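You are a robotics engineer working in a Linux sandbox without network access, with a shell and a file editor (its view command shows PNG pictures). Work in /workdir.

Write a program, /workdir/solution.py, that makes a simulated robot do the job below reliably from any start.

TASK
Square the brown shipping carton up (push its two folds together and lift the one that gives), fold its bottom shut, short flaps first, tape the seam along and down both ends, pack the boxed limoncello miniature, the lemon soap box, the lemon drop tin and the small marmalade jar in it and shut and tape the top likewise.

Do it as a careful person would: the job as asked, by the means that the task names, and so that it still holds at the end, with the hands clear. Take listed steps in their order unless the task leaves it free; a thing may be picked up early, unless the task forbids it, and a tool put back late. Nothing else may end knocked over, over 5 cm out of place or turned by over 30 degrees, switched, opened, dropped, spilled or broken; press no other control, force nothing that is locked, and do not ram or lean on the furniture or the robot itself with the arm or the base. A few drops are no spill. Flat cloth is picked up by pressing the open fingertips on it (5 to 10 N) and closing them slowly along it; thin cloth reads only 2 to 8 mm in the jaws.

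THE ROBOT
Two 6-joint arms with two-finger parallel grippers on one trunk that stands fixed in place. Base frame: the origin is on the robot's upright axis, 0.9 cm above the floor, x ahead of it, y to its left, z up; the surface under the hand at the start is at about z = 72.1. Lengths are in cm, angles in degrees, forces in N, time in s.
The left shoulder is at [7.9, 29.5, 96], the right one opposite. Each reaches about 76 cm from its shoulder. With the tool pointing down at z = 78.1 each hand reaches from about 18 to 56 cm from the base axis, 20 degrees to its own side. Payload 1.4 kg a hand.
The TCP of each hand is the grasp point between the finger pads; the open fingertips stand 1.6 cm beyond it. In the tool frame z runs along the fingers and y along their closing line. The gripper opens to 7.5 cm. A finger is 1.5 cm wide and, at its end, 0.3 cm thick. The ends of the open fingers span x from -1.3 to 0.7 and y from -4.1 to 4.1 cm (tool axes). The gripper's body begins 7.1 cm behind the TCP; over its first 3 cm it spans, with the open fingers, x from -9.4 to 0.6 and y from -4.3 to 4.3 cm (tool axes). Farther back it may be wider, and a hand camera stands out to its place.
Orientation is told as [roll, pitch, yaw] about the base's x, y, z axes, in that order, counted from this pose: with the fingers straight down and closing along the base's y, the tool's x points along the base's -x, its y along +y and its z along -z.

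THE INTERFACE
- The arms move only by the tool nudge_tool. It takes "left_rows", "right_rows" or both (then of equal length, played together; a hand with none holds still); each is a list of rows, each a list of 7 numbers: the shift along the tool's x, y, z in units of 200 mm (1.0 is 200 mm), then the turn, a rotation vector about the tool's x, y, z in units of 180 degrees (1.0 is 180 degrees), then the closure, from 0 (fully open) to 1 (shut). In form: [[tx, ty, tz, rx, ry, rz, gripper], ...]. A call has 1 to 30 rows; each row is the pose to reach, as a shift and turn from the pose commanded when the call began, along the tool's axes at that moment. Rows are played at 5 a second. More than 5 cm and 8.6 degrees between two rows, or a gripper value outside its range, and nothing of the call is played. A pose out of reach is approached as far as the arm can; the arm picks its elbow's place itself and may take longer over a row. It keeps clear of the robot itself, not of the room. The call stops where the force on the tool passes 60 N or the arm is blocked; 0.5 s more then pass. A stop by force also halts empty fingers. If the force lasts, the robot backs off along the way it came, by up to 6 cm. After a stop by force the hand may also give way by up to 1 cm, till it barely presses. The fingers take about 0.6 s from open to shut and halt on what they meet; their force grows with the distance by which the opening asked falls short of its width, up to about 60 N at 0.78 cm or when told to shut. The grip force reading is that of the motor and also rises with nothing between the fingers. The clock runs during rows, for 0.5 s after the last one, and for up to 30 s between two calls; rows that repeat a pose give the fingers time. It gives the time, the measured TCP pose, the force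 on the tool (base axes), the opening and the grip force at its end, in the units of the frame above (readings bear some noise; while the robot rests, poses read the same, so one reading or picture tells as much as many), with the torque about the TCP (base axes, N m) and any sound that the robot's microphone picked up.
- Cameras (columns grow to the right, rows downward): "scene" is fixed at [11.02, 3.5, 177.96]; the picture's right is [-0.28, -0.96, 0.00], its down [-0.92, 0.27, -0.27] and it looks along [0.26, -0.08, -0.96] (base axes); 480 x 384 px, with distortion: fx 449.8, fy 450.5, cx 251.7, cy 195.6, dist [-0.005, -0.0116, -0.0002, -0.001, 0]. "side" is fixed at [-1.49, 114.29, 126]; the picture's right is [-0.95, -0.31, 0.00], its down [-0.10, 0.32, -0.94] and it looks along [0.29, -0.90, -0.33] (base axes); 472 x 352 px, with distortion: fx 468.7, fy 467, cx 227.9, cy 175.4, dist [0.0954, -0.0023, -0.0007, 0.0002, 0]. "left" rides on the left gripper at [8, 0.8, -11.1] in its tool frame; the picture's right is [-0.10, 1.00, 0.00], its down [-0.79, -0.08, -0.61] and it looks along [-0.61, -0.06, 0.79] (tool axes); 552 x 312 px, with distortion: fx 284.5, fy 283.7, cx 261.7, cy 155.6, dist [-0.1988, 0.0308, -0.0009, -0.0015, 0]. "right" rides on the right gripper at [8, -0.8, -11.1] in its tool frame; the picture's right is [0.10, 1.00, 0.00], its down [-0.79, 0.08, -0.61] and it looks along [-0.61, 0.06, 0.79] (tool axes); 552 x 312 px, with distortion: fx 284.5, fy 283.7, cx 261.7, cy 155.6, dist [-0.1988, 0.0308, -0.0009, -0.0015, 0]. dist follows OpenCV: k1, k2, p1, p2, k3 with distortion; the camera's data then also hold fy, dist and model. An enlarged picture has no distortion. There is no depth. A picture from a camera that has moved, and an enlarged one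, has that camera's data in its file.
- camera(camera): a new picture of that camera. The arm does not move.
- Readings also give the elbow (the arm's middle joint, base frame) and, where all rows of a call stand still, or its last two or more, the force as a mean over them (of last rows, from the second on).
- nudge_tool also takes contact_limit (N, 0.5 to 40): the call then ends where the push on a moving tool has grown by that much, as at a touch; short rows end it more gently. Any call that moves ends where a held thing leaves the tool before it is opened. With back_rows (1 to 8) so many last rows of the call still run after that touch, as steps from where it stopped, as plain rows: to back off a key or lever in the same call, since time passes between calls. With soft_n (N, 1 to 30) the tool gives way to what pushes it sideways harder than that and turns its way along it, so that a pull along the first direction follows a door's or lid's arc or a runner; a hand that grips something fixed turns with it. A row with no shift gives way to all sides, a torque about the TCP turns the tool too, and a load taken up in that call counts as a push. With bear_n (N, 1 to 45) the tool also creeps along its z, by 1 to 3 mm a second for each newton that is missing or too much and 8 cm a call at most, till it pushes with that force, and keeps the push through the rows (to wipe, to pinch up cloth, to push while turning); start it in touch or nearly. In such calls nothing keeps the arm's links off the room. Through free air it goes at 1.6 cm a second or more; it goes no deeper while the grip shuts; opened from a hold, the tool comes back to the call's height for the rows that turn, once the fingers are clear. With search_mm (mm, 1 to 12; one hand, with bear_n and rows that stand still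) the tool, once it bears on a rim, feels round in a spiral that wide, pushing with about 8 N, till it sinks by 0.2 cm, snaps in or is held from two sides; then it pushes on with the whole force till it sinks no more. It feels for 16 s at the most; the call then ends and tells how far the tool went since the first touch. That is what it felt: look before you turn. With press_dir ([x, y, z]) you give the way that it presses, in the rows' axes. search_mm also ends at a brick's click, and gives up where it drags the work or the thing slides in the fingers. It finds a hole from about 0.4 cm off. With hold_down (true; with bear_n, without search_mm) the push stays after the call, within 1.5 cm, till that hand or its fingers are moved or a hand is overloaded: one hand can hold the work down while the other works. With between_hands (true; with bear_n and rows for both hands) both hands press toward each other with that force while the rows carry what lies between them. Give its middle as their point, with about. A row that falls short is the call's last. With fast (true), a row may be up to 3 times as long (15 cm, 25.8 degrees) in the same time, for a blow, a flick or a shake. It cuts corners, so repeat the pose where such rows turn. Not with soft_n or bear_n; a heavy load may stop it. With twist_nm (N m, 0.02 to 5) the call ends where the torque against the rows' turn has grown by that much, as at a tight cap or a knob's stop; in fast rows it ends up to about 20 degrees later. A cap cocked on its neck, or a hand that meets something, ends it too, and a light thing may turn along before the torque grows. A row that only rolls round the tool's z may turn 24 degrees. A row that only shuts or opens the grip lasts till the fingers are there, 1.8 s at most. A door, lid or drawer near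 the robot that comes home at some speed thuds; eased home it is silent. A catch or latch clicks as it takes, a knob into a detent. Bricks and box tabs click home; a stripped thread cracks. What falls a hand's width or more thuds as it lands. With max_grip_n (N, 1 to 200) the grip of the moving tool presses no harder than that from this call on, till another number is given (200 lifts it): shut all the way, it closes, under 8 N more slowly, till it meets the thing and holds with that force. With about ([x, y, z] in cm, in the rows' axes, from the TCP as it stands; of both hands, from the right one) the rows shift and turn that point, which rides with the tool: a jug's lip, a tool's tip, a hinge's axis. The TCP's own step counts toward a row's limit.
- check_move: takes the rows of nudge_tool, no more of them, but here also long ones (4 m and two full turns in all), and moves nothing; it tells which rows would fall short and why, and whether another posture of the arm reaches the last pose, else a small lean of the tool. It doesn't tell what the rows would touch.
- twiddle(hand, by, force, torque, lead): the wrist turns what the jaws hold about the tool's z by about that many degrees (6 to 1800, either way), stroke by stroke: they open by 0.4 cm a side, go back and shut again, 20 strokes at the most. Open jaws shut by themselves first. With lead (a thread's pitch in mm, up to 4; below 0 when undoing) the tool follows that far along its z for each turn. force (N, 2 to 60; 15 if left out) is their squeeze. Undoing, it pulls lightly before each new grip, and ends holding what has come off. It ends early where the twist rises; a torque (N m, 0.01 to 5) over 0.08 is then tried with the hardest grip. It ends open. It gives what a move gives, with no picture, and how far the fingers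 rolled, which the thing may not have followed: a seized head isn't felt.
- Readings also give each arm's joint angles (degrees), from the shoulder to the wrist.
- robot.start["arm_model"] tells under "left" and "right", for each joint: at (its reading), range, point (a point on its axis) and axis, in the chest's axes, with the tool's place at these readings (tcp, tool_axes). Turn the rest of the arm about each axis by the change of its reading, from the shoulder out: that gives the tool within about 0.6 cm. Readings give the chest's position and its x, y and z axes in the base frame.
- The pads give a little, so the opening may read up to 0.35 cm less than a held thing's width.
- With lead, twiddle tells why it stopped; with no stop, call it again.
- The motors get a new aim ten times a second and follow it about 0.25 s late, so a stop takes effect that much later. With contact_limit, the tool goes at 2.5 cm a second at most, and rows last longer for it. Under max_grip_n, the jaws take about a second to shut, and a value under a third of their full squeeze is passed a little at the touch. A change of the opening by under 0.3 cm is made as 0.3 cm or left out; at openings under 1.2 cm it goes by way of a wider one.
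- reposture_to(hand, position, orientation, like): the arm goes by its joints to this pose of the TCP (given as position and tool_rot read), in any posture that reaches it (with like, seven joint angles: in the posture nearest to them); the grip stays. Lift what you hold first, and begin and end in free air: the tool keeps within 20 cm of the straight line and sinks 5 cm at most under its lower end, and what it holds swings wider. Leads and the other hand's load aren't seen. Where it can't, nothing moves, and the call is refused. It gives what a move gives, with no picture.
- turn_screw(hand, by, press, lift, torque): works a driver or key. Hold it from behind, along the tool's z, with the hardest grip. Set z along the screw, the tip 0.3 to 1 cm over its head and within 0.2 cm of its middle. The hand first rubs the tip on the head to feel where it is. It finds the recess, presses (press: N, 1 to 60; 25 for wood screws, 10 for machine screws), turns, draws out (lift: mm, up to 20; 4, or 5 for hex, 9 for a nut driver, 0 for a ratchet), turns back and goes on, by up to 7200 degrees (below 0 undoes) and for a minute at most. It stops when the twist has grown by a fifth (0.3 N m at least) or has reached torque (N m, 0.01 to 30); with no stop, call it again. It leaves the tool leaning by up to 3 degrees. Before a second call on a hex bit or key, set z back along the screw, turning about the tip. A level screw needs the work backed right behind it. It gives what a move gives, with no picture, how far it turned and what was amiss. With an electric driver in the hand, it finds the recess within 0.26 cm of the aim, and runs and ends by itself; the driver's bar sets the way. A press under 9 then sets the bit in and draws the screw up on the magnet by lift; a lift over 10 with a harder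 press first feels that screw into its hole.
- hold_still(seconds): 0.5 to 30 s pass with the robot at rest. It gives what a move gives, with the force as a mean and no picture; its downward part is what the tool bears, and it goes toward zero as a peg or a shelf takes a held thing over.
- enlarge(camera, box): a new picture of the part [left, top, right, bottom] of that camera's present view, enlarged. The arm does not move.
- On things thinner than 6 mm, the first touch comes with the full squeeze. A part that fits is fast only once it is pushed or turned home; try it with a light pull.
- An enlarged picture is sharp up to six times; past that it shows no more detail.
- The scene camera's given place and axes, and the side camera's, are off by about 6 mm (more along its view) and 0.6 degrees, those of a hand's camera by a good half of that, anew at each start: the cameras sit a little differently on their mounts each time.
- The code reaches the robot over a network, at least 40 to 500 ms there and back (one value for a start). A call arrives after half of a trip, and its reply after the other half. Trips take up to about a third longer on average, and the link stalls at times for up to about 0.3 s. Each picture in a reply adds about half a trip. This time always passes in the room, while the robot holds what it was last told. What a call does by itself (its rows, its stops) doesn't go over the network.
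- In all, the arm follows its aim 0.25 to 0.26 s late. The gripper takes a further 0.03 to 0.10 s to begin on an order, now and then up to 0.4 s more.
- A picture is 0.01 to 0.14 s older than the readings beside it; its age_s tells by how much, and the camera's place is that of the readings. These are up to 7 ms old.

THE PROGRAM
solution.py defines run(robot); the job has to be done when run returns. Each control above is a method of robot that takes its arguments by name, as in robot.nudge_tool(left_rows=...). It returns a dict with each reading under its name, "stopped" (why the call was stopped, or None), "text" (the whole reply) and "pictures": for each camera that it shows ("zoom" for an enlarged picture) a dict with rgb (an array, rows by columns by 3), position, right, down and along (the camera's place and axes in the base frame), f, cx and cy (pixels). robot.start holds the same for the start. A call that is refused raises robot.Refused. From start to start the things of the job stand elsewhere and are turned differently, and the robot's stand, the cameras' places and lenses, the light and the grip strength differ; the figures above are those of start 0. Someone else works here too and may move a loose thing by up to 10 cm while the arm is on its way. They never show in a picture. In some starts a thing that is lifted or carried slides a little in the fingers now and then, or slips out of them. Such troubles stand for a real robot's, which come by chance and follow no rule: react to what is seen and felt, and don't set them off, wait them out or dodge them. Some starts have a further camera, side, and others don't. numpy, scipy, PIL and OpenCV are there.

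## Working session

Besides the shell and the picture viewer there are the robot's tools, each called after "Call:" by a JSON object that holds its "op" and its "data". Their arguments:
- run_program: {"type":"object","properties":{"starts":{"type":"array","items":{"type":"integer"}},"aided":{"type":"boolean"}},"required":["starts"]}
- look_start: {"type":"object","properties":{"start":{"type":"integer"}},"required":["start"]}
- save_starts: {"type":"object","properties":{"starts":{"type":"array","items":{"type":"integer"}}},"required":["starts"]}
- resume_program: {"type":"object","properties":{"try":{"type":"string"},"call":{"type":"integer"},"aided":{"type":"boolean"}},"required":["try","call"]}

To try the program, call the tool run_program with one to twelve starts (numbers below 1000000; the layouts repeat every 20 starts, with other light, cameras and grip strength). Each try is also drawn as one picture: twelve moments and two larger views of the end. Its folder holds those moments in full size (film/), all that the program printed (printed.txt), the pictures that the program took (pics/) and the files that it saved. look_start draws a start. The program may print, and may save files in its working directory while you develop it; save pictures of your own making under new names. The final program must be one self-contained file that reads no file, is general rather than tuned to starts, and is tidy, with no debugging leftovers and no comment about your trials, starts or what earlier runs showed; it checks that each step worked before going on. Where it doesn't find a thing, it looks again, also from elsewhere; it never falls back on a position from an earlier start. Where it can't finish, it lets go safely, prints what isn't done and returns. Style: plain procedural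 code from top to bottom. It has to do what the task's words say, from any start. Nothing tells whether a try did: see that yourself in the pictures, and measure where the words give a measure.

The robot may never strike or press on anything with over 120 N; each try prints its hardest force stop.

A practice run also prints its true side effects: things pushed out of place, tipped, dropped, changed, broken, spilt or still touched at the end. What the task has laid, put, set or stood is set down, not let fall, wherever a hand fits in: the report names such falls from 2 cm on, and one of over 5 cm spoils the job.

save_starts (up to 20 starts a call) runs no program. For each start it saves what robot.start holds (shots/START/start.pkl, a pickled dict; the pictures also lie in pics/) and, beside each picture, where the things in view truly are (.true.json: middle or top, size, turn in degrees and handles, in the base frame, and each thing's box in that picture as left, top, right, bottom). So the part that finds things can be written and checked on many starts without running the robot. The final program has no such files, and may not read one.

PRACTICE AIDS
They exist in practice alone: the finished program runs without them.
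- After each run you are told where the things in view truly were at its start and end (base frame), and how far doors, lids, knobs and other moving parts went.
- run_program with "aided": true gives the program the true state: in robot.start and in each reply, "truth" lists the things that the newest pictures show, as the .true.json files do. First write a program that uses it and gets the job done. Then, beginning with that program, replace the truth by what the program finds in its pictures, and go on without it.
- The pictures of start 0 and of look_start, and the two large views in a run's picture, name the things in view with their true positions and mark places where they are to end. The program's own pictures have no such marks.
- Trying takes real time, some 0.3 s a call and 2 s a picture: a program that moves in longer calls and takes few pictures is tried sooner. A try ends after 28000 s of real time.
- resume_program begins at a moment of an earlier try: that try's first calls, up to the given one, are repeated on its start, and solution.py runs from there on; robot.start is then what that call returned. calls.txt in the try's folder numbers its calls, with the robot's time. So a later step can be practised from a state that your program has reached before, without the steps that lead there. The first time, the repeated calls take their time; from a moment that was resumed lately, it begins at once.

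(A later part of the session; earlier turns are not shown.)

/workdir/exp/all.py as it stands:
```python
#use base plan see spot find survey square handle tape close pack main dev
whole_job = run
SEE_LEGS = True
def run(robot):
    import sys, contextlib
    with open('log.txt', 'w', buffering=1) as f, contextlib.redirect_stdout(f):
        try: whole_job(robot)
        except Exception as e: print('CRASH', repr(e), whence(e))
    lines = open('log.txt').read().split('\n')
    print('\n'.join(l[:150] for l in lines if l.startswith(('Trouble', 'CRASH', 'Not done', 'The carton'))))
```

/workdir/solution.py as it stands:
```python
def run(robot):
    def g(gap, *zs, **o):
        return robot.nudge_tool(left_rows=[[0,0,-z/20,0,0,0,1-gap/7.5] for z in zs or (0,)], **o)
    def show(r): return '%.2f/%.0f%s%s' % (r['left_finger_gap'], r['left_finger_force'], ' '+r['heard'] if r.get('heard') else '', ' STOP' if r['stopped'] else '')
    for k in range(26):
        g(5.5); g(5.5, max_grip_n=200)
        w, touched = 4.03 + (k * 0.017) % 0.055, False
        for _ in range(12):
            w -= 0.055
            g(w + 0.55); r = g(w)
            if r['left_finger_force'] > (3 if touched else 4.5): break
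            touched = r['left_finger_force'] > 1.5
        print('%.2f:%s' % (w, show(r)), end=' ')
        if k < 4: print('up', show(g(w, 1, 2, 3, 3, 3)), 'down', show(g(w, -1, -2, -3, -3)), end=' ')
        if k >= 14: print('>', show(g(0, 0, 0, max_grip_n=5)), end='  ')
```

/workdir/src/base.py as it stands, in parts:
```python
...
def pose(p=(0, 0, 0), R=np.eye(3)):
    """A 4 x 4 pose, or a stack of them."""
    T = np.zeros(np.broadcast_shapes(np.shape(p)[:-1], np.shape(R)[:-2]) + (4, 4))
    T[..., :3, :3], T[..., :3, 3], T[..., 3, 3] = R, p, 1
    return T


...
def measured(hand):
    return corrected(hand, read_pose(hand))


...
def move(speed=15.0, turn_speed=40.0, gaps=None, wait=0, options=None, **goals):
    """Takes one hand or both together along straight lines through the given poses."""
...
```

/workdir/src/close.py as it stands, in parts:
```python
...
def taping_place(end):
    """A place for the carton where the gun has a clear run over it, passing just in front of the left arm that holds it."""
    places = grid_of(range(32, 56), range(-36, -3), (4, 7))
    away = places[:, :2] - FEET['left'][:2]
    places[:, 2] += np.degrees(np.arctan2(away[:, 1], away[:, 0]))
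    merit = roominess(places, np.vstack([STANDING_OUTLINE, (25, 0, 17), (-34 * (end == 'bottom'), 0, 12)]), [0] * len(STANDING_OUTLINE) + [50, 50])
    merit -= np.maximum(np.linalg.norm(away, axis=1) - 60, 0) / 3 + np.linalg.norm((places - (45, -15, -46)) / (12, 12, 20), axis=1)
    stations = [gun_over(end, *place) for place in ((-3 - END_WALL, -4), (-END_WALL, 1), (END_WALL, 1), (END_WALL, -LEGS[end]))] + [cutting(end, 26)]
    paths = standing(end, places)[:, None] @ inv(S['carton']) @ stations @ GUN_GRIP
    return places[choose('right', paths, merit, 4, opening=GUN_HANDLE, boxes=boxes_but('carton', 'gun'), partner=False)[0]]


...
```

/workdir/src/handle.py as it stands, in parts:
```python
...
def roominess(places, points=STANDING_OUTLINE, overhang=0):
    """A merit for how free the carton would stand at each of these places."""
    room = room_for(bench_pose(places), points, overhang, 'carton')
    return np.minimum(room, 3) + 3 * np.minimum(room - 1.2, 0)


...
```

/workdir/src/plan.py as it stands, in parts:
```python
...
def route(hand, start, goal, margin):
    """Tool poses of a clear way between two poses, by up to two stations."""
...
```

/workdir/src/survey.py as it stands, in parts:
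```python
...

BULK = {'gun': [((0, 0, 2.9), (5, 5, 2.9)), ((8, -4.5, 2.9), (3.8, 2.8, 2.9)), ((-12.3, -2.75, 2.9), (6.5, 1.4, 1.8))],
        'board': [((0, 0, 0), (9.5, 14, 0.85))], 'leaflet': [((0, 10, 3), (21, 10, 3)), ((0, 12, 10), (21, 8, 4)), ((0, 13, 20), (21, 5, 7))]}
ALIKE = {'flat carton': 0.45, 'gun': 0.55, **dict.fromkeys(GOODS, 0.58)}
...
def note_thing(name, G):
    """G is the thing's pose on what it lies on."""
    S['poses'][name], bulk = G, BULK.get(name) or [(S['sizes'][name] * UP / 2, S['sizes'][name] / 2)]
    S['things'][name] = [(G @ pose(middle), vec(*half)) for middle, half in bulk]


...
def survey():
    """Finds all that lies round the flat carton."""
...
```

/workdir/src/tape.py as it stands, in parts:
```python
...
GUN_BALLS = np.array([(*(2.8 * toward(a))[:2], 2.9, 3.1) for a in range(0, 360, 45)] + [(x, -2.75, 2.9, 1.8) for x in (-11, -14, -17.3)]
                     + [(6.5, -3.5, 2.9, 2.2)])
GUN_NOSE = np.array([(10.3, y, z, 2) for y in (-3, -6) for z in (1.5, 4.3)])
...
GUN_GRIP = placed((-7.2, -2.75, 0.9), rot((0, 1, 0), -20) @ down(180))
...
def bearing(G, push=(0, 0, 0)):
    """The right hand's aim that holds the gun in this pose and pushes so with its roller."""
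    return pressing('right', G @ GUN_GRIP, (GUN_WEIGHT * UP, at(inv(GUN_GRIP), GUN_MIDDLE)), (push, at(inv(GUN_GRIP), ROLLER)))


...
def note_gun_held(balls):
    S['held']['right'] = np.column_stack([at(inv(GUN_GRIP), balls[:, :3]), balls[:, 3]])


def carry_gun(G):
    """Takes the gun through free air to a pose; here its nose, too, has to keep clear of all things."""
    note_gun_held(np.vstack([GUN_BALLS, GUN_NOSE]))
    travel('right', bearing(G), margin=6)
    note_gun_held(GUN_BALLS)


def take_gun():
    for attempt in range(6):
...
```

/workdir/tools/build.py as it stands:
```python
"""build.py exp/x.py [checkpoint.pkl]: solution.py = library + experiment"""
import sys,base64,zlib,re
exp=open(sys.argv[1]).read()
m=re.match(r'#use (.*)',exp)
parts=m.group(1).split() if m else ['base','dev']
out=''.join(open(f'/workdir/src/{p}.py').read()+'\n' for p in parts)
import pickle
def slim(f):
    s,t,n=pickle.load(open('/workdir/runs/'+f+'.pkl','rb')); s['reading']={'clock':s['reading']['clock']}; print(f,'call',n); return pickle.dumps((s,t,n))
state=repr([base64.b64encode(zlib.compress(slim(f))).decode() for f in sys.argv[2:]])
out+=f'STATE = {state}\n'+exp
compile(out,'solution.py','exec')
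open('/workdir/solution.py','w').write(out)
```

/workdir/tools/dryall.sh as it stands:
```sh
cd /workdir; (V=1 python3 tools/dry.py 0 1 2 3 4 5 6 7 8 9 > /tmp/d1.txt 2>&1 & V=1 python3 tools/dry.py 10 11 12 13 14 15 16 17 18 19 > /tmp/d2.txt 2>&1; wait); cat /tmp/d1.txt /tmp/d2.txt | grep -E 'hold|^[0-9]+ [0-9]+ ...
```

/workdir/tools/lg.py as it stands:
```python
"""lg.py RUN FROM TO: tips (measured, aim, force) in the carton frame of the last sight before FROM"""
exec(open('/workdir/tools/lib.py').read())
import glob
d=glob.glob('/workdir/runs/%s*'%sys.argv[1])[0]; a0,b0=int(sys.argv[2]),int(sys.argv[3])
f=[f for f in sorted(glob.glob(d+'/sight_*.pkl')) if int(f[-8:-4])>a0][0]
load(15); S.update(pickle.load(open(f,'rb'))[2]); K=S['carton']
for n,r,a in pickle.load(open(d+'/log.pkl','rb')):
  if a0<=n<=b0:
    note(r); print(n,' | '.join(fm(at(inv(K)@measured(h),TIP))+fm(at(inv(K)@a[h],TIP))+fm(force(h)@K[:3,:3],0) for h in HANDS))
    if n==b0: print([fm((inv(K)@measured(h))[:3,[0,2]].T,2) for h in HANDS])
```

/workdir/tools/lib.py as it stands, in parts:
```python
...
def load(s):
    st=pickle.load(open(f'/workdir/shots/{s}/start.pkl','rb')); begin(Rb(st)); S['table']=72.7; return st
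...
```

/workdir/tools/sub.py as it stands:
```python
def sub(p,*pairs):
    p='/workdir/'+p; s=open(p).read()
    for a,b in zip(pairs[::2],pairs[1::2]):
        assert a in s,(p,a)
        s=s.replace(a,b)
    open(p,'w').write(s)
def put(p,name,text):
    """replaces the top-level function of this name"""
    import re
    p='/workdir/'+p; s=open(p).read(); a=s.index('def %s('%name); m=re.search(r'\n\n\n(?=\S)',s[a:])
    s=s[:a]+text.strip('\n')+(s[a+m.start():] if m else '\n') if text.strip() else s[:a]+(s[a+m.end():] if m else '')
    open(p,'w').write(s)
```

```bash
cd /workdir && python3 - <<'E'
import sys; sys.path.insert(0,'tools')
from sub import *
sub('src/close.py',"""    merit = roominess(places, np.vstack([STANDING_OUTLINE, (25, 0, 17), (-34 * (end == 'bottom'), 0, 12)]), [0] * len(STANDING_OUTLINE) + [50, 50])
""","""    gun = [(25, 0, 17), (-34, 0, 12) if end == 'bottom' else (19, 0, 8)]
    merit = roominess(places, np.vstack([STANDING_OUTLINE, gun]), [0] * len(STANDING_OUTLINE) + [50, 50])
""")
E
V=1 python3 /tmp/dry2.py 0 5 | grep -E 'hold|^[0-9]+ [0-9]+s|np.float|^\(' | cut -c1-200; python3 tools/lg.py 2>&1 | head -3; ls runs/083_start0 runs/083_start0/film
```

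```text
(45 -15 -45) 7.7/34     carry r 0.3 0-9 to (45 -15 -45)
(45 -15 -45) 7.7/34 (45 -15 -45) 7.7/34    gun grip 2.2
   hold 2.9 share 0.83 aim 11.9 real 5.5 (48 36 77 27 84 -7)
   hold 2.5 share 1.00 aim 8.2 real 5.3 (28 57 49 50 42 15)
(48 -10 -40) 4.1/32     carry r 2.4 0-9 to (48 -10 -40)
(48 -10 -40) 4.1/32    gun grip 2.2
   hold 2.9 share 0.85 aim 12.6 real 5.5 (43 38 92 10 84 -7)
[ 48.  -10.  -39.6] (np.float64(47.00137448134333), np.float64(-3.0647735595703125)) leaflet1:28=-3.1 leaflet2:17=-0.6 leaflet0:31=3.6
0 26s 592 lay_carton.r(-0.1,12) FAILED Failed('the right hand cannot reach where it should go')travel:103 < travel:16 < carry_gun:63 < tape_seam:189 < tape_end:86
(45 -15 -45) 8.0/35     carry r 0.3 0-9 to (45 -15 -45)
(45 -15 -45) 8.0/35 (45 -15 -45) 8.0/35    gun grip 2.2
   hold 2.9 share 0.83 aim 11.9 real 5.5 (48 36 77 27 84 -7)
   hold 2.5 share 1.00 aim 8.3 real 5.3 (28 57 49 50 42 15)
(48 -11 -40) 4.4/32     carry r 2.4 0-9 to (48 -11 -40)
(48 -11 -40) 4.4/32    gun grip 2.2
   hold 2.9 share 0.85 aim 12.7 real 5.5 (43 39 89 12 84 -7)
[ 48.   -11.   -40.31] (np.float64(46.406223875662235), np.float64(-2.9295053482055664)) leaflet1:28=-2.9 leaflet2:17=-0.7 leaflet0:31=3.6
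5 23s 596 bend.r(0.7,7) lay_carton.r(-0.4,4) FAILED Failed('the right hand cannot reach where it should go')travel:103 < travel:16 < carry_gun:63 < tape_seam:189 < tape_end:86
Traceback (most recent call last):
  File "/workdir/tools/lg.py", line 4, in <module>
    d=glob.glob('/workdir/runs/%s*'%sys.argv[1])[0]; a0,b0=int(sys.argv[2]),int(sys.argv[3])ls: cannot access 'runs/083_start0': No such file or directory
ls: cannot access 'runs/083_start0/film': No such file or directory
```

View /workdir/start0/pics/000_side.png

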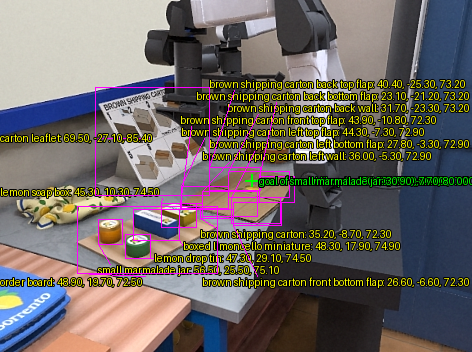

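```bash
cd /workdir && grep -n "leaflet" src/spot.py src/find.py src/see.py src/square.py | cut -c1-260; python3 - <<'E'
import pickle,json,glob
for s in (0,5,12):
    L=pickle.load(open('/workdir/tools/lay.pkl','rb'))[s]
    print({k:v for k,v in L['T'].items() if 'leaflet' in k})
    F,_=pickle.load(open(f'/workdir/tools/sv{s}.pkl','rb')); print(F['leaflet'][:3].round(2))
E
ls runs | tail -30 | tr '\n' ' '
```

```text
src/spot.py:40:    'leaflet': (1, [(colour, points @ SHEET_SLOPE.T) for colour, points in [prism((175, 175, 170), SQUARE, 0, 15, 42, 30, 0)] + [
{'carton leaflet': {'name': 'carton leaflet', 'centre': [69.5, -27.1, 85.4], 'size': [42.0, 19.3, 26.5], 'yaw': -97.0, 'tilt': 0, 'foot_top_z': [72.1, 98.6], 'box': [-48, 173, 141, 345]}}
[[ -0.12   0.99   0.    61.33]
 [ -0.99  -0.12   0.   -27.33]
 [  0.     0.     1.    72.1 ]]
{}
[[ -0.26   0.97   0.    61.  ]
 [ -0.97  -0.26   0.   -26.33]
 [  0.     0.     1.    72.4 ]]
{}
[[ -0.31   0.95   0.    57.67]
 [ -0.95  -0.31   0.   -46.67]
 [  0.     0.     1.    72.7 ]]
080_start19 080_start2 080_start3 080_start4 080_start5 080_start7 081_start7 082_start7 083_start10 083_start12 083_start13 083_start14 083_start15 083_start16 083_start17 083_start2 083_start6 083_start7 083_start8 083_start9 084_start14 085_start14 086_start14 087_start14 088_start14 089_start14 090_start14 091_start14 092_start14 093_start14 
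```

```bash
cd /workdir && grep -n "SHEET_SLOPE" src/*.py | head -1 | cut -c1-200; sed -n 41,42p src/spot.py | cut -c1-250; python3 - <<'E'
import cv2,glob
f=sorted(glob.glob('/workdir/runs/083_start8/film/*'))
print(f[-4:])
im=cv2.imread('/workdir/shots/0/pics/000_side.png') if glob.glob('/workdir/shots/0/pics/000_side.png') else cv2.imread('/workdir/start0/pics/000_side.png')
cv2.imwrite('/tmp/a.png',cv2.resize(im[70:230,70:290],None,fx=3,fy=3,interpolation=cv2.INTER_CUBIC))
E
```

```text
src/spot.py:6:SHEET_SLOPE = rot((1, 0, 0), 62)
        prism((110, 88, 62), ROUND, x, y, 9.4, width, 0) for x in (-15, -5, 5, 15) for y, width in ((19, 10), (6.3, 7.5))]])}

['/workdir/runs/083_start8/film/08_1822s.png', '/workdir/runs/083_start8/film/09_2359s.png', '/workdir/runs/083_start8/film/10_2413s.png', '/workdir/runs/083_start8/film/11_2680s.png']
```

View /tmp/a.png

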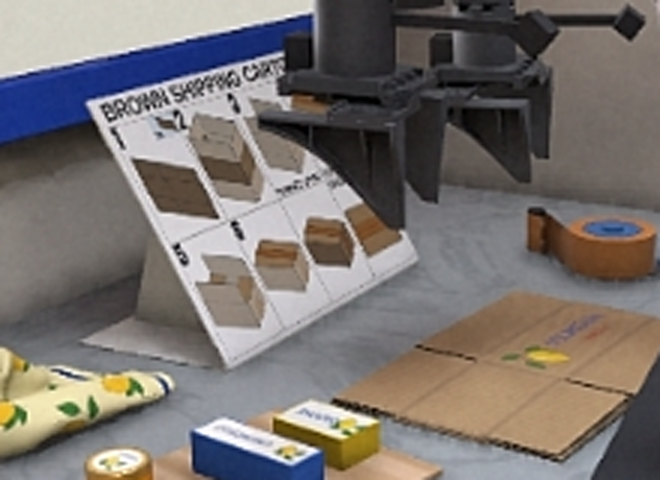

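```bash
cd /workdir && python3 - <<'E'
import sys; sys.path.insert(0,'tools')
from sub import *
sub('src/survey.py',"""BULK = {'gun': [((0, 0, 2.9), (5, 5, 2.9)), ((8, -4.5, 2.9), (3.8, 2.8, 2.9)), ((-12.3, -2.75, 2.9), (6.5, 1.4, 1.8))],
        'board': [((0, 0, 0), (9.5, 14, 0.85))], 'leaflet': [((0, 10, 3), (21, 10, 3)), ((0, 12, 10), (21, 8, 4)), ((0, 13, 20), (21, 5, 7))]}""",
"""BULK = {'gun': [(pose((0, 0, 2.9)), (5, 5, 2.9)), (pose((8, -4.5, 2.9)), (3.8, 2.8, 2.9)), (pose((-12.3, -2.75, 2.9)), (6.5, 1.4, 1.8))],
        'board': [(pose(), (9.5, 14, 0.85))], 'leaflet': [(pose(SHEET_SLOPE @ (0, 15, -5), SHEET_SLOPE), (21, 15, 6))]}""",
"[(S['sizes'][name] * UP / 2, S['sizes'][name] / 2)]","[(pose(S['sizes'][name] * UP / 2), S['sizes'][name] / 2)]",
"[(G @ pose(middle), vec(*half)) for middle, half in bulk]","[(G @ T, vec(*half)) for T, half in bulk]")
put('src/tape.py','carry_gun','''
def carry_gun(G):
    """Takes the gun through free air to a pose; here its nose, too, has to keep clear of all things."""
    note_gun_held(np.vstack([GUN_BALLS, GUN_NOSE]))
    way = route('right', measured('right'), G @ GUN_GRIP, 5)
    note_gun_held(GUN_BALLS)
    move(speed=22, right=[bearing(T @ inv(GUN_GRIP)) for T in way])
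''')
E
timeout 575 bash tools/dryall.sh; cat /tmp/d1.txt /tmp/d2.txt | grep 'gun grip' | awk 'NR%2==0{print $1,$2,$3,$4}' | tr '\n' ' '
```

```text
2.9/0.83/11.9 2.5/1.00/8.2 2.9/0.85/12.6 2.9/1.00/7.8 0 26s 636 lay_carton.r(-0.1,12) 
2.9/0.82/11.9 2.7/0.95/8.1 3.0/0.70/14.3 2.7/1.00/9.3 1 20s 606 lay_carton.r(0.1,5) bend_over.r(0.8,4) 
2.9/0.82/12.1 2.7/0.95/8.0 3.0/0.71/14.3 2.9/1.00/9.3 2 23s 626 lay_carton.r(0.1,7) 
2.9/0.83/11.8 2.5/1.00/8.3 2.9/0.83/13.1 2.7/0.96/8.2 3 24s 665 bend.r(0.7,5) lay_carton.r(-0.1,11) bend_over.r(1.7,7) 
2.9/0.83/11.8 2.5/1.00/8.3 2.9/0.84/12.8 2.8/1.00/7.7 4 24s 667 bend.r(0.7,5) lay_carton.r(-0.1,10) 
2.9/0.83/11.9 2.5/1.00/8.3 2.9/0.84/12.9 2.8/1.00/8.1 5 24s 637 bend.r(0.7,7) lay_carton.r(-0.1,11) 
2.9/0.84/11.8 2.6/1.00/8.1 2.9/0.82/13.3 2.7/0.92/8.3 6 21s 669 lay_carton.r(0.3,5) 
2.9/0.83/11.7 2.7/0.98/7.6 2.9/0.84/12.6 2.8/1.00/7.6 7 25s 674 bend.r(0.7,6) lay_carton.r(-0.1,9) 
2.9/0.83/11.9 2.5/1.00/8.3 2.9/0.84/12.8 2.8/1.00/8.1 8 26s 668 bend.r(0.7,6) lay_carton.r(-0.1,11) 
2.9/0.84/11.8 2.6/1.00/8.1 2.9/0.85/12.7 2.9/1.00/8.2 9 24s 643 lay_carton.r(-0.0,12) 
2.9/0.83/11.9 2.6/0.99/7.5 2.9/0.84/12.8 2.8/1.00/7.7 10 24s 669 bend.r(0.7,6) lay_carton.r(0.1,3) bend_over.r(1.7,6) 
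2.9/0.83/11.8 2.5/1.00/8.3 2.9/0.84/12.8 2.8/1.00/7.7 11 27s 686 bend.r(0.7,6) lay_carton.r(-0.1,11) 
2.8/0.68/13.9 2.1/0.77/9.2 2.8/0.84/12.8 2.9/1.00/9.3 12 20s 593 plan_carry.r(2.1,4) bend.r(-0.5,21) swing_gun.r(7.1,3) lay_carton.r(-1.0,6) bend_over.r(0.3,6) swing_gun.r(7.1,3) 
3.0/0.69/13.7 2.4/0.91/8.2 2.8/0.84/12.8 2.9/1.00/9.8 13 22s 619 plan_carry.r(2.1,5) lay_carton.r(-0.5,6) 
2.9/0.84/11.7 2.5/1.00/8.1 2.9/0.83/12.9 2.8/1.00/8.1 14 22s 653 lay_carton.r(-0.0,11) 
2.9/0.83/11.9 2.6/0.99/7.5 2.9/0.84/12.9 2.8/1.00/7.7 15 25s 684 lay_carton.r(0.1,4) 
2.9/0.83/11.9 2.6/1.00/8.3 2.9/0.82/13.2 2.7/0.92/8.3 16 22s 650 lay_carton.r(0.1,5) bend_over.r(1.7,7) 
2.9/0.83/11.9 2.5/1.00/8.2 2.9/0.84/12.9 2.8/1.00/7.7 17 25s 649 lay_carton.r(-0.1,12) 
2.9/0.83/11.9 2.6/1.00/7.8 3.0/0.72/14.1 2.9/1.00/9.8 18 21s 602 lay_carton.r(0.2,4) 
2.9/0.83/11.9 2.5/1.00/8.3 2.9/0.84/12.8 2.8/1.00/7.7 19 23s 652 bend.r(0.7,7) lay_carton.r(-0.1,11) 
(46 -12 -42) 2.7/30 (39 -23 -51) 2.2/17 (39 -21 -50) 1.1/17 (47 -17 -45) 4.2/26 (47 -14 -43) 4.1/30 (46 -15 -44) 3.1/27 (46 -20 -47) 3.6/22 (47 -13 -42) 4.5/32 (46 -15 -44) 3.2/27 (44 -15 -46) 1.6/26 (48 -13 -42) 4.4/30 (48 -13 -42) 4.6/31 (32 -24 -57) 1.4/13 (34 -23 -55) 0.9/16 (46 -16 -45) 3.5/27 (48 -13 -42) 4.2/30 (46 -20 -47) 3.6/22 (48 -13 -42) 4.2/30 (41 -18 -47) 1.2/20 (48 -13 -42) 4.5/31 
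```

```bash
cd /workdir && python3 tools/build.py exp/all.py
```

```text
(no output)
```

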